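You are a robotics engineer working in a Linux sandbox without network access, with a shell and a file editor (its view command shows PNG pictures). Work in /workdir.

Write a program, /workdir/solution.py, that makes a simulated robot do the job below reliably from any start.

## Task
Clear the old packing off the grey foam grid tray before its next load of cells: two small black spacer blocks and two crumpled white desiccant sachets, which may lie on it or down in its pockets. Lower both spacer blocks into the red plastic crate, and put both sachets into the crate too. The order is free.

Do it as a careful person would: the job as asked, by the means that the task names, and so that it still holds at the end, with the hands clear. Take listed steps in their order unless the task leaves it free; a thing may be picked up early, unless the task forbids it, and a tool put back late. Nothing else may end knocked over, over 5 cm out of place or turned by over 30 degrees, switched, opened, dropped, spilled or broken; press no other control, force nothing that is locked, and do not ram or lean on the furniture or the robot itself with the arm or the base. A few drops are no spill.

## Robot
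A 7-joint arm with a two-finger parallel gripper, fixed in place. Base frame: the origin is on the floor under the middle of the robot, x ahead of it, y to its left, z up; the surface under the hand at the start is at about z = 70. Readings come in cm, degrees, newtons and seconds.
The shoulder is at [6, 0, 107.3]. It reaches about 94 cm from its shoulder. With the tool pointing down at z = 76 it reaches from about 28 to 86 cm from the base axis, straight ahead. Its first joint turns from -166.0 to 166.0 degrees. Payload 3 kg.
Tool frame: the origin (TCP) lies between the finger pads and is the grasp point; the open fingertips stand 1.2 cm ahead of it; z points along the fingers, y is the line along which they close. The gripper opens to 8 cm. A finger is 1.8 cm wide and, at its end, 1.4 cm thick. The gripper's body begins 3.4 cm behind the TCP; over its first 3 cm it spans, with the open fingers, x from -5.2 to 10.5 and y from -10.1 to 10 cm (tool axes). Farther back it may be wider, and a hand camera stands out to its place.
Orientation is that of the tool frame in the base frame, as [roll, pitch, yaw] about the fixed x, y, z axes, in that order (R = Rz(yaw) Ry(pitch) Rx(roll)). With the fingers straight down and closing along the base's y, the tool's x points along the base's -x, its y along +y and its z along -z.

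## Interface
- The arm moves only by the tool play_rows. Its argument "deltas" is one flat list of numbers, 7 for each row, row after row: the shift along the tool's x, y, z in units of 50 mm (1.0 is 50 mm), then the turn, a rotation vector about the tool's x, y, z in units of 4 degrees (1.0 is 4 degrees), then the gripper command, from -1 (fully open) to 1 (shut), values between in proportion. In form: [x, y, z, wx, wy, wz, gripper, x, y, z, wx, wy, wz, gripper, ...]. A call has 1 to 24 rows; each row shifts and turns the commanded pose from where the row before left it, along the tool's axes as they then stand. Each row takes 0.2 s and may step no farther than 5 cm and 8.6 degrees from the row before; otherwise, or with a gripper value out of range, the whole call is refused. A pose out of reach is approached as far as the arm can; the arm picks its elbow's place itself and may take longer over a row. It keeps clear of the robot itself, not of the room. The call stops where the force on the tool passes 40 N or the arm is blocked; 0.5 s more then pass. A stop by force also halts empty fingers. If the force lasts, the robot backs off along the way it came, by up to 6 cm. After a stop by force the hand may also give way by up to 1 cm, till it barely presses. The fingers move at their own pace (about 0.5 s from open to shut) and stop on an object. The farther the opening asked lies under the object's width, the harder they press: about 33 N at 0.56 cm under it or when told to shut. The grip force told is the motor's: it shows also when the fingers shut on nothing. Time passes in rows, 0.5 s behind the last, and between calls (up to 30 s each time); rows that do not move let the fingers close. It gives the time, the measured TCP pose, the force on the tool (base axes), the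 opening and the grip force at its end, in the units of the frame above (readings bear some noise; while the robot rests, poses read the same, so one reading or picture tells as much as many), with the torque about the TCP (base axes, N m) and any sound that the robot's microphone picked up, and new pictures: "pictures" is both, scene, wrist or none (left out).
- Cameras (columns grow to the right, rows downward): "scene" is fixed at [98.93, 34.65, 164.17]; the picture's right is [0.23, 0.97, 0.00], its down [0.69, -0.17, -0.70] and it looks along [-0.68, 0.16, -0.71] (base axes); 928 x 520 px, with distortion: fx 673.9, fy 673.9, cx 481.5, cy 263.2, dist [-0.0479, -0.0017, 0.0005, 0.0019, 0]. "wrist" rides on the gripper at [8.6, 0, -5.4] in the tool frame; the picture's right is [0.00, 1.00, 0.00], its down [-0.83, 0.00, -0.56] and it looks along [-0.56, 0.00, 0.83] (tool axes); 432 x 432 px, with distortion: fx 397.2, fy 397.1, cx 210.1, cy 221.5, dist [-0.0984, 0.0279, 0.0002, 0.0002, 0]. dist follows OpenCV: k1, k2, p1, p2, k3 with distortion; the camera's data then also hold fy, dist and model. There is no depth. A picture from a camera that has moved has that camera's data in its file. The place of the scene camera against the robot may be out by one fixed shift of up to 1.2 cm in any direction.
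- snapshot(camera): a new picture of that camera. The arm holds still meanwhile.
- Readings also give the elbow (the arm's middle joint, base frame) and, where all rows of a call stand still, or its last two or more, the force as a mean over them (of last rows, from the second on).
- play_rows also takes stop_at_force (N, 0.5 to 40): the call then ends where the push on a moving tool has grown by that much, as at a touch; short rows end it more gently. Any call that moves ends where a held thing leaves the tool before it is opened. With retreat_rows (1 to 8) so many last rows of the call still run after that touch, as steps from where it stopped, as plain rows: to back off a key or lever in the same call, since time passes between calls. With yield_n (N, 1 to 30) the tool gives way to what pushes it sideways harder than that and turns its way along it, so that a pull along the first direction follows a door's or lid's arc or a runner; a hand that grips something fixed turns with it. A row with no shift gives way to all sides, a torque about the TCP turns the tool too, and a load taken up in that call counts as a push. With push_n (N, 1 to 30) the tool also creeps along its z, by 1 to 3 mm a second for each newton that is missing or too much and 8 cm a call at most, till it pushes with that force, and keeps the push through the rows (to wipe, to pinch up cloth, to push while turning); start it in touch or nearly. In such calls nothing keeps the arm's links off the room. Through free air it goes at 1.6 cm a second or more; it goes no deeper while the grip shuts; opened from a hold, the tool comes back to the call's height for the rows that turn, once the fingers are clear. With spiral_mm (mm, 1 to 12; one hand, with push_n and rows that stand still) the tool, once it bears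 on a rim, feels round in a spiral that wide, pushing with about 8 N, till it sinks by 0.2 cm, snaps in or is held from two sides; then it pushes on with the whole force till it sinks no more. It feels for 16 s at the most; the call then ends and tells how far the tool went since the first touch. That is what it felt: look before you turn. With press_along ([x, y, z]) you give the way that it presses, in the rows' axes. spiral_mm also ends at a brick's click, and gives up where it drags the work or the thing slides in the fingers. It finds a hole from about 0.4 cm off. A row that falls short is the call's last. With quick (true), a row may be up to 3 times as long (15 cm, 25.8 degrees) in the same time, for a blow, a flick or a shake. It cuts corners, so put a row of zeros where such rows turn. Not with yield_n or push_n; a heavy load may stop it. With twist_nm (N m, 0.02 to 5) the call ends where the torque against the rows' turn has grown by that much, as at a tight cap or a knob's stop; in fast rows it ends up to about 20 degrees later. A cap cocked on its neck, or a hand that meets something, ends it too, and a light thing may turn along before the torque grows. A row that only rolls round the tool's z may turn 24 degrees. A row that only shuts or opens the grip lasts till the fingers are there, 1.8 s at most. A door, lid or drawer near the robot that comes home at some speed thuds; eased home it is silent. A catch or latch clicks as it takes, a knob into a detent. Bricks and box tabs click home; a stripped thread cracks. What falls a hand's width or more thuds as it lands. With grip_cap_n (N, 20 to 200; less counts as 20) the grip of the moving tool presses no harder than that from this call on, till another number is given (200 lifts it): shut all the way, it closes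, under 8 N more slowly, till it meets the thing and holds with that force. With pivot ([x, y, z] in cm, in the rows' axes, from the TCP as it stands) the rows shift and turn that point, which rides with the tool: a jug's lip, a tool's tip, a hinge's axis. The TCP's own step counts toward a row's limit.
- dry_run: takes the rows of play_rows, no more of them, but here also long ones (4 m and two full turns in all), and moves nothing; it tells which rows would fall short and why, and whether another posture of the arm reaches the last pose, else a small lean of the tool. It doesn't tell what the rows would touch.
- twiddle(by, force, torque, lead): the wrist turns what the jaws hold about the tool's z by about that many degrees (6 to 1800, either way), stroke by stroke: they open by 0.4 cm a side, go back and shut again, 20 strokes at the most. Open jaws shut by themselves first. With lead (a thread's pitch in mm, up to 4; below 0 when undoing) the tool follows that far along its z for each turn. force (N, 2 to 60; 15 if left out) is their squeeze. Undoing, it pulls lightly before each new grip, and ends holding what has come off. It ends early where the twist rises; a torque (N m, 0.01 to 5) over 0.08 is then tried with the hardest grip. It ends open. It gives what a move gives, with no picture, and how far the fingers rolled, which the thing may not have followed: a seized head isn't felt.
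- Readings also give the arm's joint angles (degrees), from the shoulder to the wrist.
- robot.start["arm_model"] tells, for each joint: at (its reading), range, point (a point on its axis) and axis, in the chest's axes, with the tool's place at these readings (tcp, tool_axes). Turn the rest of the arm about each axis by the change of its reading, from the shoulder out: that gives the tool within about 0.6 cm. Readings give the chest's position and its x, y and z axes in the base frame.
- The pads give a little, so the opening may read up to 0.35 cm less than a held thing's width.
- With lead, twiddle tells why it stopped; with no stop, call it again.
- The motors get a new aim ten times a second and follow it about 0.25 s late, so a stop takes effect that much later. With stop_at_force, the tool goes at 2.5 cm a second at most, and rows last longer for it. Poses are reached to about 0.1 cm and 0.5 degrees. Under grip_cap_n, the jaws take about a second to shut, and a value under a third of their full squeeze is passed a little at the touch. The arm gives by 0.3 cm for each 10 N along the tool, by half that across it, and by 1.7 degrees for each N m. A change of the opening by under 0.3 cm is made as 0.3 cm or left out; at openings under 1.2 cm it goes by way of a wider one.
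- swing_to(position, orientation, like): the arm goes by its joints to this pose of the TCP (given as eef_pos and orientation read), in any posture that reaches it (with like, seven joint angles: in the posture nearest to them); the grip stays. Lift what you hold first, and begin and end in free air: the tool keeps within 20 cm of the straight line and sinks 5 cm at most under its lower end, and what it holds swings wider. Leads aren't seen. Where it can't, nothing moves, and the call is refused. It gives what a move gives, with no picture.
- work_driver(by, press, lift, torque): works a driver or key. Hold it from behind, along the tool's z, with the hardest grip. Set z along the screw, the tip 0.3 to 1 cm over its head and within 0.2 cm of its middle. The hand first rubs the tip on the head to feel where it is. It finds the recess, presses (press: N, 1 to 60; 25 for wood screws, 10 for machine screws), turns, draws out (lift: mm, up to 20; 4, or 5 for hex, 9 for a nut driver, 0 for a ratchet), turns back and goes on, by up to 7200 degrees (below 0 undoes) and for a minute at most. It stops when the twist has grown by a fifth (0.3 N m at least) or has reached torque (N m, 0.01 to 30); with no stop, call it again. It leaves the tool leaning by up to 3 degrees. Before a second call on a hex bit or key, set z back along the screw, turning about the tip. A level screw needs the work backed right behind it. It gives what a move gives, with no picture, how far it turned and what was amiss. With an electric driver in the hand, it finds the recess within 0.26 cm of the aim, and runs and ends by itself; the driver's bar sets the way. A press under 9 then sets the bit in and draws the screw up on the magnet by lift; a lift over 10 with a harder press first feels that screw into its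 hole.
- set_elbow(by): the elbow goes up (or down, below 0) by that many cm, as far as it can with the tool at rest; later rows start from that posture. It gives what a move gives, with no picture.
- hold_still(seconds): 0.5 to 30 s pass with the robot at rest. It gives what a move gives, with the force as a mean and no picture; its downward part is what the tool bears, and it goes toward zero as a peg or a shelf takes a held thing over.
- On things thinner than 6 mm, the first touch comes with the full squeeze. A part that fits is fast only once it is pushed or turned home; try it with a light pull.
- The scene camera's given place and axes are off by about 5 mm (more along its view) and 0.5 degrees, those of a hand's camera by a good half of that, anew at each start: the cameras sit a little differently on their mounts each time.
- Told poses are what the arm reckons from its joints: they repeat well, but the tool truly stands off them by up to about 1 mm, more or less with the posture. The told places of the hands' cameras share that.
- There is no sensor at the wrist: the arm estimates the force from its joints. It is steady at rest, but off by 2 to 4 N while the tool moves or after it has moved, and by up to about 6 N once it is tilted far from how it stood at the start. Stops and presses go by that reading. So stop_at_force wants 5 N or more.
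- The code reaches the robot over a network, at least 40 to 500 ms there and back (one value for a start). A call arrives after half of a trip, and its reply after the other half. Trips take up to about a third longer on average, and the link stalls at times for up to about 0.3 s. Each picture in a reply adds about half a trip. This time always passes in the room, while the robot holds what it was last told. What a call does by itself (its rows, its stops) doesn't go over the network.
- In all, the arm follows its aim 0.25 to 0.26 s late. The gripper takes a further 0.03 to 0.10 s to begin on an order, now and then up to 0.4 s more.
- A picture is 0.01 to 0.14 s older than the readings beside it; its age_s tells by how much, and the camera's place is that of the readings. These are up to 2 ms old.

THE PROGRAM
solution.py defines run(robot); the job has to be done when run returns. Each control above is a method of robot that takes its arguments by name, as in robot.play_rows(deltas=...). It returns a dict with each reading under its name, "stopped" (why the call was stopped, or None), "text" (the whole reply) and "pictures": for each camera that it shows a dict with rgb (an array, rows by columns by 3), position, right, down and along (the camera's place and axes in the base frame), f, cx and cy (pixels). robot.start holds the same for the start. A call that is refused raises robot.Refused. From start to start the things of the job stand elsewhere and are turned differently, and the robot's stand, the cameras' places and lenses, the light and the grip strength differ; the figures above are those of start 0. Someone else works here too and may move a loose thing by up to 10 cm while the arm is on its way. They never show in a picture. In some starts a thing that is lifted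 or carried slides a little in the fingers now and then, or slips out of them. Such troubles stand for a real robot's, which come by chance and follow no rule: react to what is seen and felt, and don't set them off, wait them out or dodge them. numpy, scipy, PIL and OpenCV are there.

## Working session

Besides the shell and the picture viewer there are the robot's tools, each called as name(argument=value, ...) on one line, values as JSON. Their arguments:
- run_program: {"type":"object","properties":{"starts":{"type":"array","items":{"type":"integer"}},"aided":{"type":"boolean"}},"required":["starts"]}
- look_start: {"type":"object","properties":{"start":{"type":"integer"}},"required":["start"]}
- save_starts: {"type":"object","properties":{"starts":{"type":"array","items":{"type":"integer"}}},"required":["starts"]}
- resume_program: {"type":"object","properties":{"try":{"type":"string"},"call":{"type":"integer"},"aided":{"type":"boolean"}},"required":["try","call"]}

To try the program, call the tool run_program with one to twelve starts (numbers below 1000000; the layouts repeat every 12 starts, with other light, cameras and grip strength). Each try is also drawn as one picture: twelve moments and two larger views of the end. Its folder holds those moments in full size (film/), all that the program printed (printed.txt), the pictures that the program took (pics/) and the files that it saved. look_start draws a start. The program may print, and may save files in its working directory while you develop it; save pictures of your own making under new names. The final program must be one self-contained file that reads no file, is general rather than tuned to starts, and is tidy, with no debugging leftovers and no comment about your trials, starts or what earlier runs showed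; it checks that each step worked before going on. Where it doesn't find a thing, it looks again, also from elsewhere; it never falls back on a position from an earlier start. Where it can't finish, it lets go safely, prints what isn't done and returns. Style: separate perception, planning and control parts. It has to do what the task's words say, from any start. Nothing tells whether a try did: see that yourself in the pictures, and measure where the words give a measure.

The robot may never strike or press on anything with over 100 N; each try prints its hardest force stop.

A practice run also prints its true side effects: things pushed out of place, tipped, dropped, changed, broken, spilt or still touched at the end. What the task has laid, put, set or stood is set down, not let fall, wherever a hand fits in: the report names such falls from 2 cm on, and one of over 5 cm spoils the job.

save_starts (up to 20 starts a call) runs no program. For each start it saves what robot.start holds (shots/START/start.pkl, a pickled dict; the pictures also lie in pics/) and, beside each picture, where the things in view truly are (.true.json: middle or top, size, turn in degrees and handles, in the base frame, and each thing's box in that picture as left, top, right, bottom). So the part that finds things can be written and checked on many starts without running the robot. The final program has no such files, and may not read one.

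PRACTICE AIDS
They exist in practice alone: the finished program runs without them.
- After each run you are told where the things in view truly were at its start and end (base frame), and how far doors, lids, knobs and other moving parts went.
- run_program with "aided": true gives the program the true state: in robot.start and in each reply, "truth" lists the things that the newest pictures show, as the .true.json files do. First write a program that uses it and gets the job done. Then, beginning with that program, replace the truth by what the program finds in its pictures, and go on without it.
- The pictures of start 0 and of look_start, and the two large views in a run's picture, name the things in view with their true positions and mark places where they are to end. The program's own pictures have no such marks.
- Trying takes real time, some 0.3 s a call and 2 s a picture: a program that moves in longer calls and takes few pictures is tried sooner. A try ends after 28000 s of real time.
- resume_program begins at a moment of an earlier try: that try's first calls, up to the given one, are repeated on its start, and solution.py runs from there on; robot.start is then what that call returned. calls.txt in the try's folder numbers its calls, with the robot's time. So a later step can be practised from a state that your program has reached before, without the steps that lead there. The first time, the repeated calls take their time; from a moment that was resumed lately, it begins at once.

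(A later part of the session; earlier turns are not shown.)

```bash
cd /workdir; cat dev/parts/31_job.py
```

```text
class Setback(Exception):
    """A step did not work; the job goes on from what the next pictures show."""


class Job:
    """Finds the packing, brings it to the crate piece by piece and checks every step."""

    MOST_STEPS = 60
    MOST_TRIES = 7
    MOST_CHANCE_SLIPS = 3
    MOST_CRATE_SLIDES = 2

    def __init__(self, robot):
        self.start = robot.start
        self.arm = Arm(robot)
        self.site = Site()
        self.kinematics = Kinematics(robot.start)
        self.planner = Planner(self.site, self.kinematics, self.arm)
        self.mount_error = np.zeros(6)
        self.scene_crate = None
        self.load = None
        self.grasp_opening = FULL_OPENING
        self.done = dict.fromkeys(WANTED, 0)
        self.tries = []
        self.slips = 0
        self.crate_slides = 0
        self.refused_places = []
        self.search_centre = self.kinematics.shoulder

    # ---- moving and looking

    def go(self, *waypoints, **options):
        if not self.arm.move(*waypoints, **options):
            raise Setback(f"a move was stopped: {self.arm.stopped}")

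    def go_above(self, plan):
        if not self.arm.travel(plan.route, plan.posture):
            raise Setback(f"a move was stopped: {self.arm.stopped}")

    def wrist_view(self):
        return View.of(self.arm.picture()).remounted(self.mount_error)

    def aim(self, target, range_, **wishes):
        plan = self.planner.view(target, range_, **wishes) or self.planner.view(target, range_ + 10, **wishes)
        if plan is not None:
            self.go_above(plan)
            if not self.arm.is_at(plan.goal):
                self.go(plan.goal)
        return plan is not None

    def scan(self, target, range_, **wishes):
        """The cloud from two pictures of a target, or None where the camera cannot get there."""
        base = 1.5 + range_ / 10
        if not self.aim(target, range_, base=base, **wishes):
            return None
        left = self.wrist_view()
        self.go(self.arm.pose + np.r_[base * tool_axes(self.arm.pose)[:, 1], 0, 0, 0])
        right = self.wrist_view()
        return stereo(left, right) if distance(left.position, right.position) > base / 2 else None

    def examine(self, target, range_, radius, **wishes):
        cloud = self.scan(target, range_, **wishes)
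        if cloud is not None:
            self.site.take_in(cloud, target, radius)
        return cloud is not None

    # ---- getting to know the place

    def get_bearings(self):
        """Find the tray and the crate, and learn how the hand camera sits on its mount."""
        site, level, axis = self.site, TABLE_HEIGHT + TRAY_THICKNESS, self.kinematics.shoulder[:2]
        scene = View.of(self.start["pictures"]["scene"])
        site.crate = fit_crate([scene], level, in_hand=False)
        toward = (self.arm.pose[:2] if site.crate is None else site.crate.centre) - axis
        for turn in (0, -25, 25, -50, 50, -75, 75):
            target = at_height(axis + np.clip(np.linalg.norm(toward) - 30, 40, 60) * heading(bearing(toward) + turn), level)
            cloud = self.scan(target, 44.0, azimuth=bearing(toward) + turn)
            if cloud is not None:
                scene = View.of(self.arm.picture("scene")) if site.crate is None else scene
                site.crate = site.crate or fit_crate([scene], level, in_hand=False) or fit_crate(cloud.views, level)
                site.tray = find_tray(cloud) if site.crate else None
                if site.tray is not None:
                    break
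        else:
            raise Setback("the tray and the crate were not found")
        site.take_in(cloud, target, 20.0)
        self.calibrate_camera(cloud, target)
        views = [view.remounted(self.mount_error) for view in cloud.views]
        self.measure_crate(views)
        self.scene_crate = fit_crate([scene], site.tray.top, site.crate, in_hand=False)
        site.take_in(stereo(*views), target, 20.0)

    def calibrate_camera(self, cloud, target):
        tray, views = self.site.tray, []
        for turn, slant, range_ in ((0, 5, 27), (-80, 25, 28), (0, 40, 30), (80, 30, 28)):
            if self.aim(target, range_, azimuth=bearing(target - self.kinematics.shoulder) + turn, slant=slant):
                views.append(self.wrist_view())
        found = calibrate(views + list(cloud.views), tray, target)
        if found is not None:
            self.mount_error, self.site.tray, self.site.rims = found[0], replace(tray, top=found[1]), np.zeros((0, 3))
            self.site.refine_tray([view.remounted(self.mount_error) for view in views + list(cloud.views)], target)

    def measure_crate(self, views=()):
        """Fit the crate to pictures of its two nearest corners."""
        crate, views = self.site.crate, list(views)
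        corners = crate.world(combinations((-0.3, 0.3), (-0.3, 0.3)) * CRATE_OUTER)
        for corner in corners[np.argsort(distance(corners, self.kinematics.shoulder))[:2]]:
            if self.aim(at_height(corner, crate.rim + 0.1), 36.0, slant=20.0):
                views.append(self.wrist_view())
        self.site.crate = fit_crate(views, self.site.tray.top, crate) or crate

    def crate_has_moved(self):
        moved = self.scene_crate and moved_crate(View.of(self.arm.picture("scene")), self.scene_crate)
        if moved:
            self.site.crate = self.scene_crate = moved
        return bool(moved)

    def search(self):
        """Look at one more part of the tray; False when there is none left."""
        target = self.site.next_place(self.search_centre, self.kinematics.shoulder)
        if target is not None and not self.examine(target, 42.0, 21.0):
            self.site.searched |= distance(self.site.spots, target) < 10.0
        return target is not None

    def search_near(self, place):
        self.search_centre = place
        self.site.forget_search(place, 35.0)

    def look_in_crate(self, place, **wishes):
        crate = self.site.crate
        target = at_height(crate.world(np.clip(crate.local(place), [-5, -8], [5, 8])), crate.floor + 2.0)
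        self.examine(target, 40.0, 24.0, slant=5.0, **wishes)

    def arrived_in_crate(self, kind, place):
        """Look whether the crate holds something of this kind that it did not hold before."""
        before = KDTree(np.vstack([np.zeros((1, 2)), *[thing.points[:, :2] for thing in self.site.stored(kind)]]))
        for target, turn in ((place, 0), (self.site.crate.centre, 90), (2 * self.site.crate.centre - place, 90)):
            self.look_in_crate(target, azimuth=self.arm.pose[3] + turn if turn else None)
            for thing in self.site.stored(kind):
                new = thing.points[before.query(thing.points[:, :2])[0] > 1.5]
                if len(np.unique(np.round(new[:, :2]), axis=0)) > 15:
                    return True
        return False

    # ---- picking up

    def tries_on(self, thing):
        return [pose for centre, pose in self.tries if distance(centre, thing.centre) < 1.2]

    def choose(self):
        """The next thing to fetch: blocks first, then what may be in their way, and whatever gave trouble last."""
        waiting = [thing for thing in self.site.loose()
                   if thing.kind in self.missing() and len(self.tries_on(thing)) < self.MOST_TRIES]
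        focus = min((thing.centre for thing in waiting if thing.kind == "block"),
                    key=lambda centre: distance(centre, self.arm.pose), default=self.arm.pose)
        return min(waiting, default=None, key=lambda thing: (
            len(self.tries_on(thing)) // 2, thing.kind != "block", distance(thing.centre, focus)))

    def inspect(self, thing):
        """The thing as a close look shows it now."""
        wish = self.site.tray.yaw + 90 * (thing.kind == "sachet" or len(self.tries_on(thing)) % 4 in (1, 2))
        wish = self.arm.pose[3] + wrap(wish - self.arm.pose[3], 180)
        if not self.examine(at_height(thing.centre, thing.top - 2.0), 26.0, 11.0, azimuth=wish, slant=12.0):
            self.tries.append((thing.centre, None))
            raise Setback(f"no close look at a {thing.kind}")
        near = [other for other in self.site.loose() if other.kind == thing.kind and distance(other.centre, thing.centre) < 11.0]
        if not near:
            self.tries.append((thing.centre, None))
            self.search_near(thing.centre)
            raise Setback(f"a {thing.kind} is not where it was seen")
        return min(near, key=lambda other: distance(other.centre, thing.centre))

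    def pick_up(self, thing):
        thing = self.inspect(thing)
        tried = [pose for pose in self.tries_on(thing) if pose is not None]
        plan = self.planner.grasp(thing, tried)
        if thing.kind == "block" and (plan is None or len(tried) >= 2) and self.drag(thing):
            return
        if thing.kind == "block" and plan is None and len(self.tries_on(thing)) >= 2 and self.slide_crate(thing):
            return
        if plan is None:
            self.tries += [(thing.centre, None)] * 2
            raise Setback(f"no room to grasp a {thing.kind}")
        self.tries.append((thing.centre, plan.goal))
        self.grasp_opening = plan.opening
        hover = max(thing.top, self.site.tray.top) + FINGER_TIP + 0.9 - plan.goal[2]
        self.go_above(plan)
        self.go(plan.goal + UP * hover, step=2.0)
        if not tried and not thing.still_shown(self.wrist_view(), self.site.tray):
            raise Setback(f"a {thing.kind} was moved")
        if plan.opening < FULL_OPENING:
            self.arm.set_opening(plan.opening)
        block = thing.kind == "block"
        if self.arm.move(plan.goal + UP * 0.7, step=0.3 if block else 0.4, stop_at_force=7 if block else 9):
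            self.arm.move(plan.goal, step=0.1 if block else 0.2, stop_at_force=7 if block else 9)
        if not self.arm.is_at(plan.goal, 0.45 if block else 1.5):
            raise Setback(f"the fingers did not get round a {thing.kind}")
        if not self.arm.set_opening(0.0, ramp=2 if block else 10):
            self.arm.set_opening(0.0)
        if not (np.abs(np.array(thing.size[:2]) - self.arm.width).min() < 0.5 if block else self.arm.width > 1.0):
            raise Setback(f"the fingers shut to {self.arm.width} cm on a {thing.kind}")
        self.load = Load.of(thing, self.arm.pose, self.arm.width)
        self.site.things.remove(thing)
        self.tries = [(centre, pose) for centre, pose in self.tries
                      if pose is not None or distance(centre, thing.centre) > 22.0]
        self.refused_places = []

    def drag(self, block):
        """Draw a block along its pocket to where the fingers fit round it."""
        plan = self.planner.drag(block)
        if plan is None:
            return False
        self.tries.append((block.centre, None))
        self.go_above(plan)
        self.arm.set_opening(0.0)
        self.go(plan.goal + UP * (self.site.tray.top - block.top + 1.0), step=2.0)
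        self.go(plan.goal + UP * 0.6, step=0.4, stop_at_force=7)
        self.arm.move(plan.goal - UP * 0.8, step=0.08, stop_at_force=5)
        self.arm.move(self.arm.pose - UP * 0.35, step=0.06)
        self.arm.move(self.arm.pose + plan.stroke, step=0.5, stop_at_force=20)
        self.withdraw()
        return True

    def slide_crate(self, block):
        """Give the hand room at a block that has fallen right beside the crate."""
        crate = self.site.crate
        if self.crate_slides == self.MOST_CRATE_SLIDES or not crate.covers(block.centre, CRAMPED):
            return False
        plan = self.planner.crate_slide(block)
        if plan is None:
            return False
        self.crate_slides += 1
        self.grasp_opening = FULL_OPENING
        self.go_above(plan)
        self.go(plan.goal, step=1.0, stop_at_force=10)
        self.arm.set_opening(0.0, ramp=10)
        self.arm.move(self.arm.pose + plan.stroke, step=0.2)
        self.let_go()
        self.site.crate = replace(crate, centre=crate.centre + plan.stroke[:2])
        self.measure_crate()
        self.scene_crate = fit_crate([View.of(self.arm.picture("scene"))], crate.base, self.site.crate, in_hand=False)
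        self.look_in_crate(crate.centre)
        return True

    # ---- setting down

    def carry(self, *waypoints, **options):
        """Move with the load; False where the motion was stopped with the load still held."""
        arrived = self.arm.move(*waypoints, **options)
        if not arrived and "left the tool" in self.arm.stopped:
            self.arm.set_opening(0.0)
        if self.arm.width < (self.load.width - 0.7 if self.load.kind == "block" else 0.4):
            kind, place, self.load = self.load.kind, self.arm.pose[:2], None
            self.slips += 1
            if self.slips <= self.MOST_CHANCE_SLIPS:
                self.tries.pop()
            self.withdraw()
            self.account_for(kind, place, self.site.crate.covers(place, 8.0))
            raise Setback(f"a {kind} slipped out of the fingers")
        return arrived

    def account_for(self, kind, place, maybe_in_crate):
        if maybe_in_crate and self.arrived_in_crate(kind, place):
            self.done[kind] += 1
        else:
            self.search_near(place)

    def set_down(self):
        kind = self.load.kind
        plan = self.planner.set_down(self.load, self.refused_places, kind == "sachet" and "block" in self.missing())
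        if plan is None:
            self.put_back()
            raise Setback(f"no place in the crate can be reached with a {kind}")
        if not (self.carry(plan.route[0]) and self.carry(*plan.route[1:])):
            self.refused_places.append((plan.goal, 12.0))
            raise Setback(f"a carry was stopped: {self.arm.stopped}")
        if self.crate_has_moved():
            self.measure_crate()
            self.look_in_crate(self.site.crate.centre)
            raise Setback("the crate was moved")
        self.lower(plan.goal)
        self.let_go()
        if kind == "block":
            self.done[kind] += 1
            if not self.arrived_in_crate(kind, plan.goal[:2]):
                self.site.things.append(Block(plan.goal[:2], plan.goal[3], BLOCK, plan.goal[2] - BLOCK[2] + 0.4))
        else:
            self.account_for(kind, plan.goal[:2], True)

    def lower(self, goal):
        """Lower the load until it bears, nudging a sachet aside if need be."""
        early, step = (1.6, 0.2) if self.load.kind == "block" else (3.5, 0.3)
        if self.carry(goal + UP * early, step=1.0, stop_at_force=16):
            self.carry(self.planner.deepest(goal), step=step, stop_at_force=6)
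        if self.arm.pose[2] - goal[2] > min(early + 0.3 + len(self.refused_places), 4.5):
            self.refused_places.append((goal, 6.0))
            raise Setback(f"a {self.load.kind} was held up above the crate's floor")

    def put_back(self):
        """Stand the load on whatever is under it and let go."""
        floor = self.site.tray.top - POCKET_DEPTH + FINGER_TIP
        self.arm.move(self.arm.pose + UP * (floor - self.arm.pose[2]), step=0.3, stop_at_force=6)
        self.let_go()

    def let_go(self):
        self.arm.set_opening(FULL_OPENING, ramp=4)
        self.load = None
        self.withdraw()

    def withdraw(self):
        """Rise straight up until the hand is free, with open fingers unless they hold a load."""
        if self.load is None and self.arm.opening < self.grasp_opening and self.arm.width > 0.4:
            self.arm.set_opening(self.grasp_opening, ramp=3)
        shape = hand_shape(FULL_OPENING, self.load)
        free = Obstacles(self.site, self.site.things, 2.0).lowest(self.arm.pose[None], shape)[0] + 2.0
        if self.site.crate is not None and self.site.crate.covers(self.arm.pose):
            free = max(free, self.site.crate.rim + 3.0)
        if free > self.arm.pose[2]:
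            self.arm.move(self.arm.pose + UP * (free - self.arm.pose[2]), step=2.5)
        if self.load is None and self.arm.opening < FULL_OPENING:
            self.arm.set_opening(FULL_OPENING)

    # ---- the whole job

    def missing(self):
        return {kind: count - self.done[kind] for kind, count in WANTED.items() if self.done[kind] < count}

    def step(self):
        """Do the next thing that is needed; False when there is nothing left to do."""
        if self.site.tray is None:
            self.get_bearings()
        elif self.load is not None:
            self.set_down()
        else:
            loose = [thing.kind for thing in self.site.loose()]
            if any(loose.count(kind) < count for kind, count in self.missing().items()) and self.search():
                return True
            thing = self.choose()
            if thing is None:
                return False
            self.pick_up(thing)
        return True

    def clear_tray(self, refused):
        for _ in range(self.MOST_STEPS):
            try:
                if not self.step():
                    break
            except (Setback, refused) as setback:
                print(f"Setback: {setback}")
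                self.withdraw()
        if self.load is not None:
            self.put_back()
        for kind, count in self.missing().items():
            print(f"Not done: {count} {kind}(s) not seen in the crate.")
        if not self.missing():
            print("Done: both spacer blocks and both sachets are in the crate.")


def run(robot):
    Job(robot).clear_tray(robot.Refused)
```

```bash
cd /workdir; cat dev/parts/00_head.py dev/parts/14_site.py dev/parts/20_kin.py dev/parts/30_arm.py
```

```text
"""Clear two spacer blocks and two desiccant sachets off a foam grid tray into a red crate.

Lengths are in cm and angles in degrees, in the robot's base frame. A pose is an array
[x, y, z, azimuth, lean, roll]: with the fingers down, the azimuth is the bearing of the tool's -x,
a positive lean tips the fingers toward that bearing, and the roll turns them about it.
"""
from dataclasses import dataclass, field, replace

import cv2
import numpy as np
from scipy import ndimage, optimize
from scipy.spatial import ConvexHull, KDTree
from scipy.spatial.transform import Rotation

# Sizes of the parts. The tray's u runs across its pockets and its v along them.
POCKET = np.array([7.8, 18.0])
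POCKET_MOUTH = np.array([8.1, 18.3])
POCKET_PITCH = np.array([12.46, 20.85])
POCKET_DEPTH = 5.7
CRATE_OUTER = np.array([30.0, 40.0])
CRATE_INNER = np.array([26.2, 36.2])
CRATE_HEIGHT = 17.0
CRATE_FLOOR = 1.2
BLOCK = (3.5, 7.0, 2.7)
SACHET_LENGTH = 11.5
SACHET_THICKNESS = 6.9
SLOT_DEPTH = 2.2
ROBOT_RADIUS = 24.0
TABLE_HEIGHT = 70.0
TRAY_THICKNESS = 10.0
WANTED = {"block": 2, "sachet": 2}

# The hand, in the tool's axes.
FULL_OPENING = 8.0
FINGER_TIP = 1.2
FINGER_HALF_WIDTH = 0.9
FINGER_THICKNESS = 1.4
CAMERA_PLACE = np.array([8.6, 0.0, -5.4])
CAMERA_SLANT = 34.3
TOOL_DOWN = np.diag([-1.0, 1.0, -1.0])
UP = np.array([0.0, 0.0, 1.0, 0.0, 0.0, 0.0])


# ======================================================================================== geometry

def wrap(angle, period=360.0):
    return (angle + period / 2) % period - period / 2


def heading(angle):
    return np.stack([np.cos(np.radians(angle)), np.sin(np.radians(angle))], axis=-1)


def bearing(vector):
    return np.degrees(np.arctan2(vector[..., 1], vector[..., 0]))


def at_height(xy, z):
    xy = np.asarray(xy, float)
    return np.concatenate([xy, np.broadcast_to(z, xy.shape[:-1])[..., None]], axis=-1)


def combinations(*values):
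    """Every combination of the given values, one to a row."""
    return np.stack(np.meshgrid(*values, indexing="ij"), axis=-1).reshape(-1, len(values)).astype(float)


def tool_axes(pose):
    angles = np.asarray(pose, float)[..., 3:] * [1, -1, 1]
    return Rotation.from_euler("ZYX", angles, degrees=True).as_matrix() @ TOOL_DOWN


def placed(shape, pose):
    """Where points given in the tool's axes lie at a pose, or at each of several."""
    return shape @ np.swapaxes(tool_axes(pose), -1, -2) + pose[..., None, :3]


def pose_with(tool_point, place, angles):
    """The pose or poses with these angles that bring a point of the tool to a place."""
    place, angles = np.broadcast_arrays(np.asarray(place, float), np.asarray(angles, float))
    pose = np.concatenate([place, angles], axis=-1)
    pose[..., :3] -= np.einsum("...ij,...j->...i", tool_axes(pose), np.asarray(tool_point, float))
    return pose


def distance(first, second):
    """Distance in the plan."""
    return np.linalg.norm(np.asarray(first)[..., :2] - np.asarray(second)[..., :2], axis=-1)


@dataclass(frozen=True, eq=False)
class Frame:
    """A level frame: its origin in the plan and the bearing of its first axis."""
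    centre: np.ndarray
    yaw: float

    def local(self, points):
        return (np.asarray(points)[..., :2] - self.centre) @ heading(np.array([self.yaw, self.yaw + 90])).T

    def world(self, uv):
        return self.centre + np.asarray(uv) @ heading(np.array([self.yaw, self.yaw + 90]))


def reading_to_pose(reply, near_azimuth):
    axes = Rotation.from_euler("xyz", reply["orientation"], degrees=True).as_matrix()
    azimuth, pitch, roll = Rotation.from_matrix(axes @ TOOL_DOWN).as_euler("ZYX", degrees=True)
    return np.array([*reply["eef_pos"], near_azimuth + wrap(azimuth - near_azimuth), -pitch, roll])


def subdivide(waypoints, step, turn):
    """Poses through the waypoints, no more than a step and a turn apart."""
    path = [np.asarray(waypoints[0], float)]
    for goal in waypoints[1:]:
        change = goal - path[-1]
        count = int(np.ceil(max(np.linalg.norm(change[:3]) / step, np.linalg.norm(change[3:]) / turn, 1e-6)))
        path.extend(np.linspace(path[-1], goal, count + 1)[1:])


class Site:
    """What the pictures have shown of the work place so far."""

    def __init__(self):
        self.tray = None
        self.crate = None
        self.rims = np.zeros((0, 3))
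        self.things = []
        self.clutter = np.zeros((0, 3))
        self.spots = combinations(*[np.arange(-100.0, 101.0, 4.0)] * 2)
        self.near_foam = np.zeros(len(self.spots), bool)
        self.searched = np.zeros(len(self.spots), bool)

    @property
    def highest(self):
        """The height of the crate's rim, which stands above everything else."""
        return TABLE_HEIGHT + TRAY_THICKNESS + CRATE_HEIGHT if self.crate is None else self.crate.rim

    def ground(self, points, tray_margin=0.0, crate_margin=0.0):
        """The height of the tray and the crate, with their walls thickened by the margins."""
        if self.tray is None or self.crate is None:
            return np.full(points.shape[:-1], self.highest)
        crate = np.where(self.crate.holds(points, crate_margin), self.crate.floor, self.crate.rim)
        return np.where(self.crate.covers(points, crate_margin), crate, self.tray.height(points, tray_margin))

    def in_sight(self, eyes, places):
        """Whether the crate leaves the line from an eye to a place free."""
        if self.crate is None:
            return np.ones(np.broadcast(eyes, places).shape[:-1], bool)
        line = places + np.linspace(0, 1, 60).reshape(-1, 1, 1) * (eyes - places)
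        return ~np.any(self.crate.covers(line) & ~self.crate.holds(line) & (line[..., 2] < self.crate.rim), axis=0)

    def loose(self):
        return [thing for thing in self.things if not self.crate.holds(thing.centre)]

    def stored(self, kind):
        return [thing for thing in self.things if thing.kind == kind and self.crate.holds(thing.centre)]

    def supports(self):
        """The levels that a block can rest on, each with a test of its middle and its corners."""
        tray, crate = self.tray, self.crate
        return [(tray.top - POCKET_DEPTH, lambda middle, corners: tray.in_pocket(middle, 1.0)
                 & tray.in_pocket(corners, -0.4).all(axis=1) & ~crate.covers(middle)),
                (tray.top, lambda middle, corners: ~tray.in_pocket(middle, 0.3) & ~crate.covers(corners, -1.5).any(axis=1)),
                (crate.floor, lambda middle, corners: crate.holds(corners, -1.0).all(axis=1))]

    def refine_tray(self, views, around):
        """Fit the tray to all the rims seen so far, with those in these views."""
        rims = find_rims(self.tray, views, around)
        self.rims = np.vstack([self.rims, rims[~self.crate.covers(rims, 4.0)]])
        self.tray = fit_tray(self.tray, self.rims)

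    def take_in(self, cloud, target, radius):
        """Bring the things, the clutter and the searched ground around a place up to date with a cloud."""
        def examined(places):
            places = at_height(np.reshape(places, (-1, 2)), self.tray.top + 2.0)
            seen = [view.shows(places, border=30) & self.in_sight(view.position, places) for view in cloud.views]
            return np.all(seen, axis=0) & (distance(places, target) < radius)

        if not self.crate.covers(target):
            self.refine_tray(cloud.views, target)
        blocks = find_blocks(cloud, self.tray, target[:2], radius, self.supports())
        sachets = find_sachets(cloud, lambda points: self.ground(points, 0.6, 0.6), self.tray.top)
        things = [thing for thing in blocks + sachets if examined(thing.centre)[0]]
        for thing in [old for old in self.things if not examined(old.centre)[0]] + self.stored("block") + sachets:
            if not any(other.kind == thing.kind and distance(other.centre, thing.centre) < 6.0 for other in things):
                things.append(thing)
        self.things = things

        points = cloud.points[cloud.valid]
        foam = points[np.abs(points[:, 2] - self.tray.top) < 0.5][::20]
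        self.near_foam |= KDTree(foam[:, :2]).query(self.spots, k=[5])[0][:, 0] < 10.0
        self.searched |= examined(self.spots) | (distance(self.spots, target) < 6.0)

        self.clutter = self.clutter[~examined(self.clutter[:, :2]) & (cloud.rise(self.clutter) > -2.0)]
        self._add_clutter(points)

    def _add_clutter(self, points):
        """Note whatever else of some size stands up from the tray."""
        raised = (points[:, 2] > self.tray.top + 1.5) & (points[:, 2] < self.highest + 3.0)
        cells, counts = np.unique(np.round(points[raised & ~self.crate.covers(points, 3.0)]), axis=0, return_counts=True)
        clutter = np.unique(np.vstack([self.clutter, cells[counts > 20]]), axis=0)
        for thing in self.things:
            clutter = clutter[distance(clutter, thing.centre) > 9.0]
        self.clutter = clutter[KDTree(clutter).query_ball_point(clutter, 3.0, return_length=True) >= 10]

    def forget_search(self, place, radius):
        self.searched &= distance(self.spots, place) > radius

    def next_place(self, around, shoulder):
        """Where to look so as to cover the most unsearched ground near a place, or None."""
        spots = self.spots[self.near_foam & ~self.searched & ~self.crate.covers(self.spots)
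                           & (np.abs(distance(self.spots, shoulder) - 56.0) < 32.0)]
        if len(spots) == 0:
            return None
        gains = np.maximum(1 - (distance(spots[:, None], spots) / 20.0) ** 2, 0) @ np.exp(-distance(spots, around) / 20.0)
        return at_height(spots[gains.argmax()], self.tray.top)


# ======================================================================================== planning

class Kinematics:
    """The arm's chain, to foresee its reach, its joint limits and the place of its wrist."""

    SHORTEST_REACH = 22.5
    LONGEST_REACH = 71.3
    WRIST_BEHIND = 20.7
    WRIST_ASIDE = 8.8

    def __init__(self, start):
        model, chest = start["arm_model"], np.array(start["chest axes"])
        self.at = np.array(model["at"])
        self.limits = np.array(model["range"]) + [4.0, -4.0]
        self.points = np.array(model["point"]) @ chest + start["chest position"]
        self.axes = np.array(model["axis"]) @ chest
        self.tcp = np.array(model["tcp"]) @ chest + start["chest position"]
        self.tool = tool_axes(reading_to_pose(start, 0.0))
        self.shoulder = self.points[1]

    def chain(self, joints):
        """Points on the joints' axes, those axes, the TCP and the tool's axes."""
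        steps = Rotation.from_rotvec(self.axes * np.radians(joints - self.at)[:, None]).as_matrix()
        turn, shift, points, axes = np.eye(3), np.zeros(3), [], []
        for point, axis, step in zip(self.points, self.axes, steps):
            points.append(turn @ point + shift)
            axes.append(turn @ axis)
            turn = turn @ step
            shift = points[-1] - turn @ point
        return np.array(points), np.array(axes), turn @ self.tcp + shift, turn @ self.tool

    def wrist(self, poses):
        """The wrist's centre and its axis, to the left, with the elbow up."""
        fingers = tool_axes(poses)[..., 2]
        flange = poses[..., :3] - self.WRIST_BEHIND * fingers
        left = np.cross(flange - self.shoulder, fingers)
        left /= np.linalg.norm(left, axis=-1, keepdims=True)
        return flange + self.WRIST_ASIDE * np.cross(left, fingers), left

    def overreach(self, poses):
        """How far the wrist would be beyond the arm's longest reach or, below zero, inside its shortest."""
        reach = np.linalg.norm(self.wrist(poses)[0] - self.shoulder, axis=-1)
        return reach - np.clip(reach, self.SHORTEST_REACH, self.LONGEST_REACH)

    def within_reach(self, poses):
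        return self.overreach(poses) == 0

    def drawn_into_reach(self, poses):
        """The poses, shifted toward the shoulder or away from it where they are out of reach."""
        poses = np.array(poses, float)
        for _ in range(6):
            poses[:, :2] -= self.overreach(poses)[:, None] * heading(bearing(poses[:, :2] - self.shoulder[:2]))
        return poses

    def unwind(self, poses):
        """The same poses with the azimuth that keeps the last joint nearest its middle."""
        poses = np.array(poses, float)
        middle = bearing(poses[..., :2] - self.shoulder[:2]) - self.limits[6].mean()
        poses[..., 3] = middle + wrap(poses[..., 3] - middle)
        return poses

    def posture(self, pose):
        """The joint angles for a pose with the elbow up, or None where they are out of range."""
        toward, tool = float(bearing(pose[:2] - self.shoulder[:2])), tool_axes(pose)
        joints = np.array([toward, 10.0, 0.0, 100.0, 0.0, 70.0, toward - pose[3]])
        for _ in range(30):
            points, axes, tcp, turn = self.chain(joints)
            error = np.r_[pose[:3] - tcp, 30.0 * Rotation.from_matrix(tool @ turn.T).as_rotvec()]
            if np.linalg.norm(error) < 0.1:
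                return joints if np.all((self.limits[:, 0] < joints) & (joints < self.limits[:, 1])) else None
            jacobian = np.vstack([np.cross(axes, tcp - points).T, 30.0 * axes.T]) * (np.arange(7) != 2)
            step = np.degrees(jacobian.T @ np.linalg.solve(jacobian @ jacobian.T + 4.0 * np.eye(6), error))
            joints = joints + step * min(1.0, 25.0 / np.abs(step).max())
        return None

    def wrist_points(self, poses):
        """Points under the wrist and its fork."""
        centre, left = self.wrist(poses)
        rings = [at_height(size * heading(np.arange(0, 360, 30)), -np.sqrt(1 - size ** 2)) for size in (0.35, 0.7, 0.95)]
        return np.concatenate([(centre + aside * left)[:, None] + radius * np.vstack(rings)
                               for aside, radius in ((0.0, 5.4), (4.5, 5.3), (9.0, 5.2))], axis=1)


# ========================================================================================= control

class Arm:
    """Moves the hand along paths of poses and keeps the latest readings."""

    def __init__(self, robot):
        self.robot = robot
        self.opening = FULL_OPENING
        self._read(robot.start, 0.0)

    def _read(self, reply, azimuth):
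        self.pose = reading_to_pose(reply, azimuth)
        self.width = reply["grip_width"]
        self.stopped = reply["stopped"]

    def _play(self, rows, azimuth, **options):
        deltas = [float(value) for row in rows for value in row]
        self._read(self.robot.play_rows(deltas=deltas, **options), azimuth)
        return not self.stopped

    def move(self, *waypoints, step=4.0, **options):
        """Go through the waypoints; False where the motion was stopped."""
        path = subdivide([self.pose, *waypoints], step, 7.5)
        axes = tool_axes(path)
        shifts = np.einsum("nji,nj->ni", axes[:-1], np.diff(path[:, :3], axis=0))
        turns = Rotation.from_matrix(axes[:-1].transpose(0, 2, 1) @ axes[1:]).as_rotvec(degrees=True)
        rows = np.column_stack([shifts / 5, turns / 4, np.full(len(shifts), 1 - self.opening / 4)])
        for first in range(0, len(rows), 24):
            part = path[first:first + 25]
            if self._play(rows[first:first + 24], part[:, 3].mean(), **options) and not self.is_at(part[-1], 1.5):
                self.stopped = "the arm fell short"
            if self.stopped:
                return False
        return True

    def travel(self, route, posture):
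        """Go to a route's end by the joints, which puts the elbow up again, or else along the route."""
        if not self.move(route[0]):
            return False
        goal = route[-1]
        orientation = Rotation.from_matrix(tool_axes(goal)).as_euler("xyz", degrees=True)
        try:
            reply = self.robot.swing_to(position=goal[:3].tolist(), orientation=orientation.tolist(), like=posture.tolist())
        except self.robot.Refused:
            return self.move(*route)
        self._read(reply, goal[3])
        return not self.stopped

    def is_at(self, pose, tolerance=0.4):
        return np.linalg.norm(self.pose[:3] - pose[:3]) < tolerance and np.abs(self.pose - pose)[3:].max() < 3

    def set_opening(self, opening, ramp=1):
        """Open or close the fingers, over so many rows."""
        openings = np.r_[np.linspace(min(self.opening, FULL_OPENING), opening, ramp + 1)[1:], opening, opening]
        self.opening = opening
        return self._play([[0, 0, 0, 0, 0, 0, 1 - width / 4] for width in openings], self.pose[3])

    def picture(self, camera="wrist"):
        return self.robot.snapshot(camera=camera)["pictures"][camera]
```

```bash
cd /workdir; cat dev/mkr2.py; for f in dev/x3.txt dev/x4.txt; do echo "--- $f"; cat $f; done; echo ---; cat dev/t35.py; echo ---; cat dev/sab.sh; cat dev/devsab.py; cat dev/tr.sh; cat dev/devwrap.py; diff dev/bak/parts_037/21_plan.py dev/parts/21_plan.py; diff dev/bak/parts_037/31_job.py dev/parts/31_job.py
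```

```text
import sys,subprocess
subprocess.run('cd /workdir; cat dev/parts/*.py > solution.py',shell=True)
open('/workdir/solution.py','a').write('''

def run(robot):
    a=Arm(robot); a.opening=0.0; last={}
    rd=a._read
    def _read(reply,az):
        rd(reply,az); last.update(reply)
        if a.stopped and "40 N" in a.stopped: pass
    a._read=_read
    c=-heading(135.0); S=np.r_[c,0,0,0,0]; p0=a.pose.copy(); p0[3]=135
    a.pose[3]=135+wrap(a.pose[3]-135)
    def F():
        f=np.array(last['contact_force']); return f"{(a.pose-p0)[:2]@c:.2f}/{a.pose[2]:.2f}:{f[:2]@c:.0f},{f[2]:.0f}"+('!' if a.stopped else '')
    def block():
        a.move(a.pose+UP*9); a.set_opening(8); r=robot.snapshot(camera='wrist'); T=r['truth']; T=T['things'] if isinstance(T,dict) else T
        a.set_opening(0)
        return [(round(float((np.array(t['centre'][:2])-p0[:2])@c),2),t['yaw']) for t in T if 'block' in t['name'] and t['centre'][2]<80]
    def down(lean,setback,press,roll=0):
        e=p0[:3]+np.r_[c*(setback-0.41-0.96),0]; e[2]=77.1
        g=pose_with([-0.9,0,1.2],e,[135,lean,roll])
        a.move(g+UP*4); a.move(g+UP*.6,step=.4); a.move(g-UP*.8,step=.08,stop_at_force=5)
        a.move(a.pose-UP*press,step=.05)
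'''+open(sys.argv[1]).read())
--- dev/x3.txt
    def back():
        g=p0.copy(); g[:2]+=c*11.8; g[3:]=[135,0,0]; g[2]=83
        a.move(g); g[2]=77.6; a.move(g,step=1); a.move(g-S*4.3,step=.4,stop_at_force=8); a.move(a.pose+S*.5); a.move(a.pose+UP*6)
    back(); print(block())
    for lean,roll in ((-9,0),(-16,0),(10,0),(0,0),(-3,8)):
        o=[]
        for k in range(3):
            down(lean,2.0,0.22,roll); p=a.pose.copy(); a.move(a.pose+S*3,step=0.4,stop_at_force=18); o.append(f"{(a.pose-p)[:2]@c:.1f}"+('!' if a.stopped else '')); o.append('->'+str(block()[0][0]))
            back()
        print(lean,roll,' '.join(o),block())
--- dev/x4.txt
    def back():
        g=p0.copy(); g[:2]+=c*11.8-heading(45.)*.9; g[3:]=[135,0,0]; g[2]=83
        a.move(g); g[2]=77.8; a.move(g,step=1); a.move(g-S*4.3,step=.4,stop_at_force=8); a.move(a.pose+S*.5); a.move(a.pose+UP*6)
    for lean,roll,press,step in ((-3,6,.22,.5),(-3,-6,.22,.5),(-3,6,.35,.5)):
        o=[]
        for k in range(5):
            down(lean,2.0,press,roll); p=a.pose.copy(); a.move(a.pose+S*3,step=step,stop_at_force=18); o.append(f"{(a.pose-p)[:2]@c:.1f}"+('!' if a.stopped else '')); o.append('->'+str(block()[0][0]))
            back()
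        print(lean,roll,press,' '.join(o),block())
---
exec(open('/workdir/dev/load.py').read())
import json,types,time
np.set_printoptions(precision=1,suppress=True,linewidth=200)
for i in (0,6,11):
    st=pickle.load(open(f'shots/{i}/start.pkl','rb')); T=json.load(open(f'shots/{i}/pics/000_scene.true.json'))['things']
    B=[t for t in T if 'block' in t['name']]; S=[t for t in T if 'sachet' in t['name']]; C=[t for t in T if 'top' in t][0]; yaw=B[0]['yaw']
    site=Site(); site.tray=Tray(np.array(B[0]['centre'][:2]),yaw,80.1); c0=site.crate=Crate(np.array(C['top'][:2]),yaw,80.1)
    def sach(c,yaw,top):
        g=combinations(np.arange(-5.5,5.6,.2),np.arange(-3.7,3.8,.2)); g=g[np.abs(g[:,0])/5.7+np.abs(g[:,1])/5.5<1.02]
        return Sachet(np.array(c),yaw,at_height(Frame(np.array(c),yaw).world(g),top-1.4*np.abs(g[:,1])),None,80.1)
    SS=[sach(t['centre'][:2],yaw+90,t['foot_top_z'][1]-.5) for t in S]
    K=Kinematics(st); arm=types.SimpleNamespace(pose=reading_to_pose(st,0)); P=Planner(site,K,arm); o=[]
    def show(blk):
        site.things=[blk]+SS; p=P.drag(blk)
        return 'None' if p is None else f"{wrap(p.goal[3]-yaw):.0f}/{p.goal[4]:.0f}@{blk.local(p.goal)}s{np.linalg.norm(p.stroke):.1f}"
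    for b in B:
        for u,v in ((-2,-5.4),(2,5.4),(-2,5.4),(-1,3)): o.append(show(Block(Frame(np.array(b['centre'][:2]),yaw).world([u,v]),yaw,BLOCK,74.4)))
    print(i,*o); o=[]
    for sh in (0,2,4):
        site.crate=replace(c0,centre=c0.world([sh,0]))
        for u,v in ((-18.5,14),(-17,10),(-15.7,-15)): t0=time.time(); o.append(show(Block(c0.world([u,v]),yaw,BLOCK,74.4)))
    print('  ',*o,round(time.time()-t0,1))
---
#!/bin/bash
cd /workdir; dev/build.sh >/dev/null; sed "s/%KINDS%/$1/" dev/devsab.py >> solution.py; python -m py_compile solution.py && wc -l solution.py

# ---- practice only: lose the load on purpose, to exercise the recovery
_KINDS = %KINDS%
_plain_set_down, _plain_play = Job.set_down, Arm._play
_st = dict(left=None, armed=None, calls=0)
def _sab_set_down(self):
    if _st['left'] is None:
        _st['rng'] = np.random.default_rng(int(self.start['pictures']['scene']['f'] * 1000)); _st['left'] = list(_KINDS)
    if self.load.kind in _st['left']:
        _st['left'].remove(self.load.kind)
        _st['armed'] = (self.load.kind, self.site.crate, self.arm.pose.copy(), _st['rng'].random(), _st['rng'].random() < (0.0 if self.load.kind == 'block' else 0.6))
        _st['calls'] = 0
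    try: return _plain_set_down(self)
    finally: _st['armed'] = None
def _sab_play(self, rows, azimuth, **o):
    if _st['armed'] and np.abs(np.array(rows)[:, :3]).sum() > 0:
        kind, crate, p0, u, in_lift = _st['armed']; _st['calls'] += 1
        if in_lift or _st['calls'] == 2:
            rows = np.array(rows); way = np.cumsum(np.linalg.norm(rows[:, :3], axis=1)) * 5
            k = int(np.searchsorted(way, u * (way[-1] if in_lift else 13.0)))
            rows = np.vstack([rows[:k + 1], np.zeros((4, 7))]); rows[k:, 6] = -1; rows[-1:, 6] = -1
            _st['armed'] = None
            _plain_play(self, rows[-24:] if len(rows) <= 24 else rows[:24], azimuth)
            _S.append(f"DROP {kind} {np.round(crate.local(self.pose))} z{self.pose[2]:.0f}"); _T.append(f"## DROP {kind} at {np.round(self.pose)}")
            self.stopped = 'the held thing left the tool'
            return False
    return _plain_play(self, rows, azimuth, **o)
Job.set_down, Arm._play = _sab_set_down, _sab_play
#!/bin/bash
# condensed trace: plans, stops, setbacks
grep -E '^(< grasp|< set_down|< drag|< crate_slide|!|##|> pick_up|< arrived)|stopped|blocked|w[1-6]\.' /workdir/runs/$1/trace.txt | sed -E 's/\(3.5, 7.0, 2.7\),//g; s/ +/ /g; s/stopped in row/row/; s/the force on the tool changed.*/TOUCH/; s/the held thing left.*/LEFT/; s/\{.stop_at_force.: /{/; s/ F\[[^]]*\]//' | awk '/^ [0-9]/{w=$0; sub(/.* w/,"",w); sub(/ .*/,"",w); if (w==last && $0!~/row/) next; last=w} {print}' | cut -c1-120


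# ---- development wrapper (not part of the final program)
import pickle as _pk, time as _tm, traceback as _tb
_run = run
class _Proxy:
    def __init__(s, robot):
        s.r, s.start, s.Refused, s.log = robot, robot.start, robot.Refused, []
    def __getattr__(s, name):
        def call(**k):
            o = getattr(s.r, name)(**k)
            c = dict(o)
            if o.get('pictures'):
                c['pictures'] = {n: {a: (cv2.imencode('.png', np.ascontiguousarray(b))[1] if a == 'rgb' else b) for a, b in p.items()} for n, p in o['pictures'].items()}
            s.log.append((name, k, c))
            if name != 'snapshot':
                opt = {a: b for a, b in k.items() if a not in ('deltas','position','orientation','like')}
                _T.append(f"   {len(s.log)} t{o['t']:.1f} n{len(k.get('deltas', []))//7} {opt or ''} {o['eef_pos']} {np.round(reading_to_pose(o, 0)[3:5])} w{o['grip_width']} F{o['contact_force']} {(o['stopped'] or '')[:70]}")
            return o
        return call
_T = []
def _fmt(x):
    if isinstance(x, Block): return f"Block({np.round(x.centre,1)},{x.yaw:.0f},{x.size},{x.base:.1f},{x.score:.2f})"
    if isinstance(x, Sachet): return f"Sachet({np.round(x.centre,1)},{x.yaw:.0f},top {x.top:.1f})"
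    if isinstance(x, Plan): return f"Plan({np.round(x.goal,1)},{x.opening:.1f},z {x.route[0][2]:.1f}{np.round(x.stroke[:2],1) if x.stroke.any() else ''})"
    if isinstance(x, (list, tuple)): return '[' + ','.join(_fmt(y) for y in x[:6]) + ']'
    if isinstance(x, np.ndarray): return str(np.round(x, 1)) if x.size < 8 else '..'
    if isinstance(x, float): return f"{x:.2f}"
    return str(x) if isinstance(x, (int, str, bool, np.bool_)) or x is None else '.'
def _trace(cls, name, after=None):
    f = getattr(cls, name)
    def g(self, *a, **k):
        if cls is Job: _T.append(f"> {name}({','.join(_fmt(x) for x in a)})")
        try: r = f(self, *a, **k)
        except Setback as e:
            _T.append(f"! {name}: {e}"); raise
        if after or cls is not Job or r is not None: _T.append(f"< {name} = {_fmt(r)} {after(self) if after else ''}")
        return r
    setattr(cls, name, g)
for _n in ('pick_up', 'set_down', 'drag', 'slide_crate', 'search', 'arrived_in_crate', 'crate_has_moved', 'put_back'): _trace(Job, _n)
_trace(Job, 'calibrate_camera', lambda j: f"{np.round(j.mount_error,2)} top {j.site.tray.top:.2f}")
_trace(Job, 'measure_crate', lambda j: f"{np.round(j.site.crate.centre,1)} {j.site.crate.yaw:.1f}")
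_trace(Site, 'take_in', lambda s: _fmt(s.things) + f" clutter {len(s.clutter)}")
for _n in ('grasp', 'set_down', 'drag', 'crate_slide'): _trace(Planner, _n)
_trace(Sachet, 'print_match'); _trace(Block, 'still_shown')
_print = print
_S = []
def print(text):
    _T.append('## ' + text); _S.append(text.replace('Setback: ', '').replace('the fingers ', '')[:46])
def run(robot):
    p = _Proxy(robot)
    try: _run(p)
    except Exception: _T.append(_tb.format_exc()); _print(_tb.format_exc()[-400:])
    finally:
        _print('; '.join(f'{_S.count(x)}x {x}' for x in dict.fromkeys(_S)))
        open('trace.txt', 'w').write('\n'.join(_T) + '\n')
        _pk.dump(dict(start=robot.start, log=p.log), open('log.pkl', 'wb'))
3a4,5
> CRAMPED = 12.0
> CRATE_SLIDE = 2.0
37c39
<     thickness = np.interp(z, (-2.75, -0.75), (2.6, 1.4)) * (np.arange(len(z)) % 11 > 0)
---
>     thickness = np.interp(z, (-2.75, -0.75), (2.6, FINGER_THICKNESS)) * (np.arange(len(z)) % 11 > 0)
73c75
<     """A way through free air that ends straight above a goal, and the joint angles at its end."""
---
>     """A way through free air to straight above a goal, the joint angles there, and a stroke to make from the goal."""
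77a80
>     stroke: np.ndarray
124c127
<     """Chooses poses to look, grasp, rake and set down, and the ways to them, from where the arm stands."""
---
>     """Chooses poses to look, grasp, drag and set down, and the ways to them, from where the arm stands."""
146c149
<     def _cheapest(self, poses, costs, openings=FULL_OPENING, load=None):
---
>     def _cheapest(self, poses, costs, openings=FULL_OPENING, load=None, strokes=0.0):
152c155
<         openings = np.broadcast_to(openings, len(poses))
---
>         openings, strokes = np.broadcast_to(openings, len(poses)), np.broadcast_to(strokes, poses.shape)
155c158
<         fit &= self.kinematics.within_reach(poses)
---
>         fit &= self.kinematics.within_reach(poses) & self.kinematics.within_reach(poses + strokes)
162c165
<                     return Plan(route, above, poses[k], float(openings[k]))
---
>                     return Plan(route, above, poses[k], float(openings[k]), strokes[k])
193,215c196,224
<     def rake(self, block):
<         """A plan to set the shut fingers on a block at its pocket's end, and the stroke that draws it in.
< 
<         Their slanted tips hook its edge where the gap behind it lets them lean, else one corner bears on its top.
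<         """
<         tray = self.site.tray
<         offsets, middle = tray.pocket_offset(block.points), tray.pocket_offset(block.centre)
<         if block.top > tray.top or abs(middle[1]) < 1.0:
<             return None, None
<         side, depth = np.sign(middle[1]), tray.top - block.top
<         along = side * (middle[1] + (tray.local(block.points) - tray.local(block.centre))[:, 1])
<         gap = POCKET[1] / 2 - along.max()
<         lean = np.clip(np.degrees(np.arctan2(gap - 0.47, depth)), 3, 18)
<         rolls = np.clip(15 - lean, 0, 6) * side * np.copysign(1, middle[0]) * np.array([1, -1, 0])
<         setback = max(depth * np.tan(np.radians(lean)) + 0.25, gap - 0.35)
<         edge = [np.clip(offsets[along > along.max() - 0.5, 0].mean(), -1.5, 1.5), side * (POCKET[1] / 2 - setback)]
<         place = at_height(tray.world(tray.local(block.centre) - middle + edge), block.top)
<         poses = np.array([pose_with([-FINGER_HALF_WIDTH, -roll / 7, FINGER_TIP], place, [tray.yaw + 90 * side, -lean, roll])
<                           for roll in rolls])
<         stroke = np.r_[-heading(poses[0, 3]) * np.clip(abs(middle[1]) - 0.5, 2.0, 4.0), 0, 0, 0, 0]
<         others = Obstacles(self.site, [other for other in self.site.things if other is not block])
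<         fit = np.maximum(*(others.lowest(ends, hand_shape(0.0)) for ends in (poses, poses + stroke))) < poses[:, 2] - 0.3
<         return self._cheapest(poses[fit], np.arange(3.0)[fit], 0.0), stroke
---
>     def drag(self, block):
>         """A plan to press a corner of the shut fingers on a block in a pocket and draw it to where there is room."""
>         tray, crate = self.site.tray, self.site.crate
>         way = tray.world(tray.pocket_index(block.centre) * POCKET_PITCH) - block.centre
>         if crate.covers(block.centre, CRAMPED):
>             way += 2.0 * (crate.world(crate.side(block.centre)) - crate.centre)
>         if block.top > tray.top or np.linalg.norm(way) < 1.0:
>             return None
>         turn, lean, roll, u, v, stretch = combinations(
>             range(0, 360, 90), (-12, -5, 5, 12), (-6, 6), (-1, 0, 1), np.linspace(-1, 1, 7), (0.6, 1.0, 1.4)).T
>         corners = at_height(np.sign(np.column_stack([lean, -roll])) * [FINGER_HALF_WIDTH, FINGER_THICKNESS], FINGER_TIP)
>         places = block.world(np.column_stack([u, v]) * (np.array(block.size[:2]) / 2 - 0.8))
>         poses = pose_with(corners, at_height(places, block.top), np.column_stack([tray.yaw + turn, lean, roll]))
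>         strokes = np.outer(stretch, np.r_[way, 0, 0, 0, 0])
>         others = Obstacles(self.site, [other for other in self.site.things if other is not block], 0.15)
>         lowest = np.max([others.lowest(poses + part * strokes, hand_shape(0.0)) for part in (0, 0.5, 1)], axis=0)
>         ahead, aside = Frame(block.centre, float(bearing(way))).local(places).T
>         costs = 0.5 * ahead + np.abs(aside) + np.abs(lean) / 8 - 5.0 * stretch
>         fit = lowest < poses[:, 2] - 0.3
>         return self._cheapest(poses[fit], costs[fit], 0.0, strokes=strokes[fit])
> 
>     def crate_slide(self, block):
>         """A plan to take the crate by its rim on a block's side and slide it a little way off the block."""
>         crate = self.site.crate
>         side = crate.side(block.centre)
>         away = crate.centre - crate.world(side)
>         rim = crate.world(side * (CRATE_OUTER + CRATE_INNER) / 4)
>         poses = np.array([[*rim, crate.rim - 1.5, bearing(away) + turn, 0, 0] for turn in (-90, 90)])
>         return self._cheapest(poses, np.zeros(2), strokes=np.r_[CRATE_SLIDE * away, 0, 0, 0, 0])
12a13
>     MOST_CRATE_SLIDES = 2
26a28
>         self.crate_slides = 0
177c179,181
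<         if thing.kind == "block" and (plan is None or len(tried) >= 2) and self.rake(thing):
---
>         if thing.kind == "block" and (plan is None or len(tried) >= 2) and self.drag(thing):
>             return
>         if thing.kind == "block" and plan is None and len(self.tries_on(thing)) >= 2 and self.slide_crate(thing):
206,208c210,212
<     def rake(self, block):
<         """Draw a block away from its pocket's end, where no finger fits behind it."""
<         plan, stroke = self.planner.rake(block)
---
>     def drag(self, block):
>         """Draw a block along its pocket to where the fingers fit round it."""
>         plan = self.planner.drag(block)
217,218c221,222
<         self.arm.move(self.arm.pose - UP * 0.32, step=0.06)
<         self.arm.move(self.arm.pose + stroke, step=0.5, stop_at_force=18)
---
>         self.arm.move(self.arm.pose - UP * 0.35, step=0.06)
>         self.arm.move(self.arm.pose + plan.stroke, step=0.5, stop_at_force=20)
219a224,244
>         return True
> 
>     def slide_crate(self, block):
>         """Give the hand room at a block that has fallen right beside the crate."""
>         crate = self.site.crate
>         if self.crate_slides == self.MOST_CRATE_SLIDES or not crate.covers(block.centre, CRAMPED):
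>             return False
>         plan = self.planner.crate_slide(block)
>         if plan is None:
>             return False
>         self.crate_slides += 1
>         self.grasp_opening = FULL_OPENING
>         self.go_above(plan)
>         self.go(plan.goal, step=1.0, stop_at_force=10)
>         self.arm.set_opening(0.0, ramp=10)
>         self.arm.move(self.arm.pose + plan.stroke, step=0.2)
>         self.let_go()
>         self.site.crate = replace(crate, centre=crate.centre + plan.stroke[:2])
>         self.measure_crate()
>         self.scene_crate = fit_crate([View.of(self.arm.picture("scene"))], crate.base, self.site.crate, in_hand=False)
>         self.look_in_crate(crate.centre)
```

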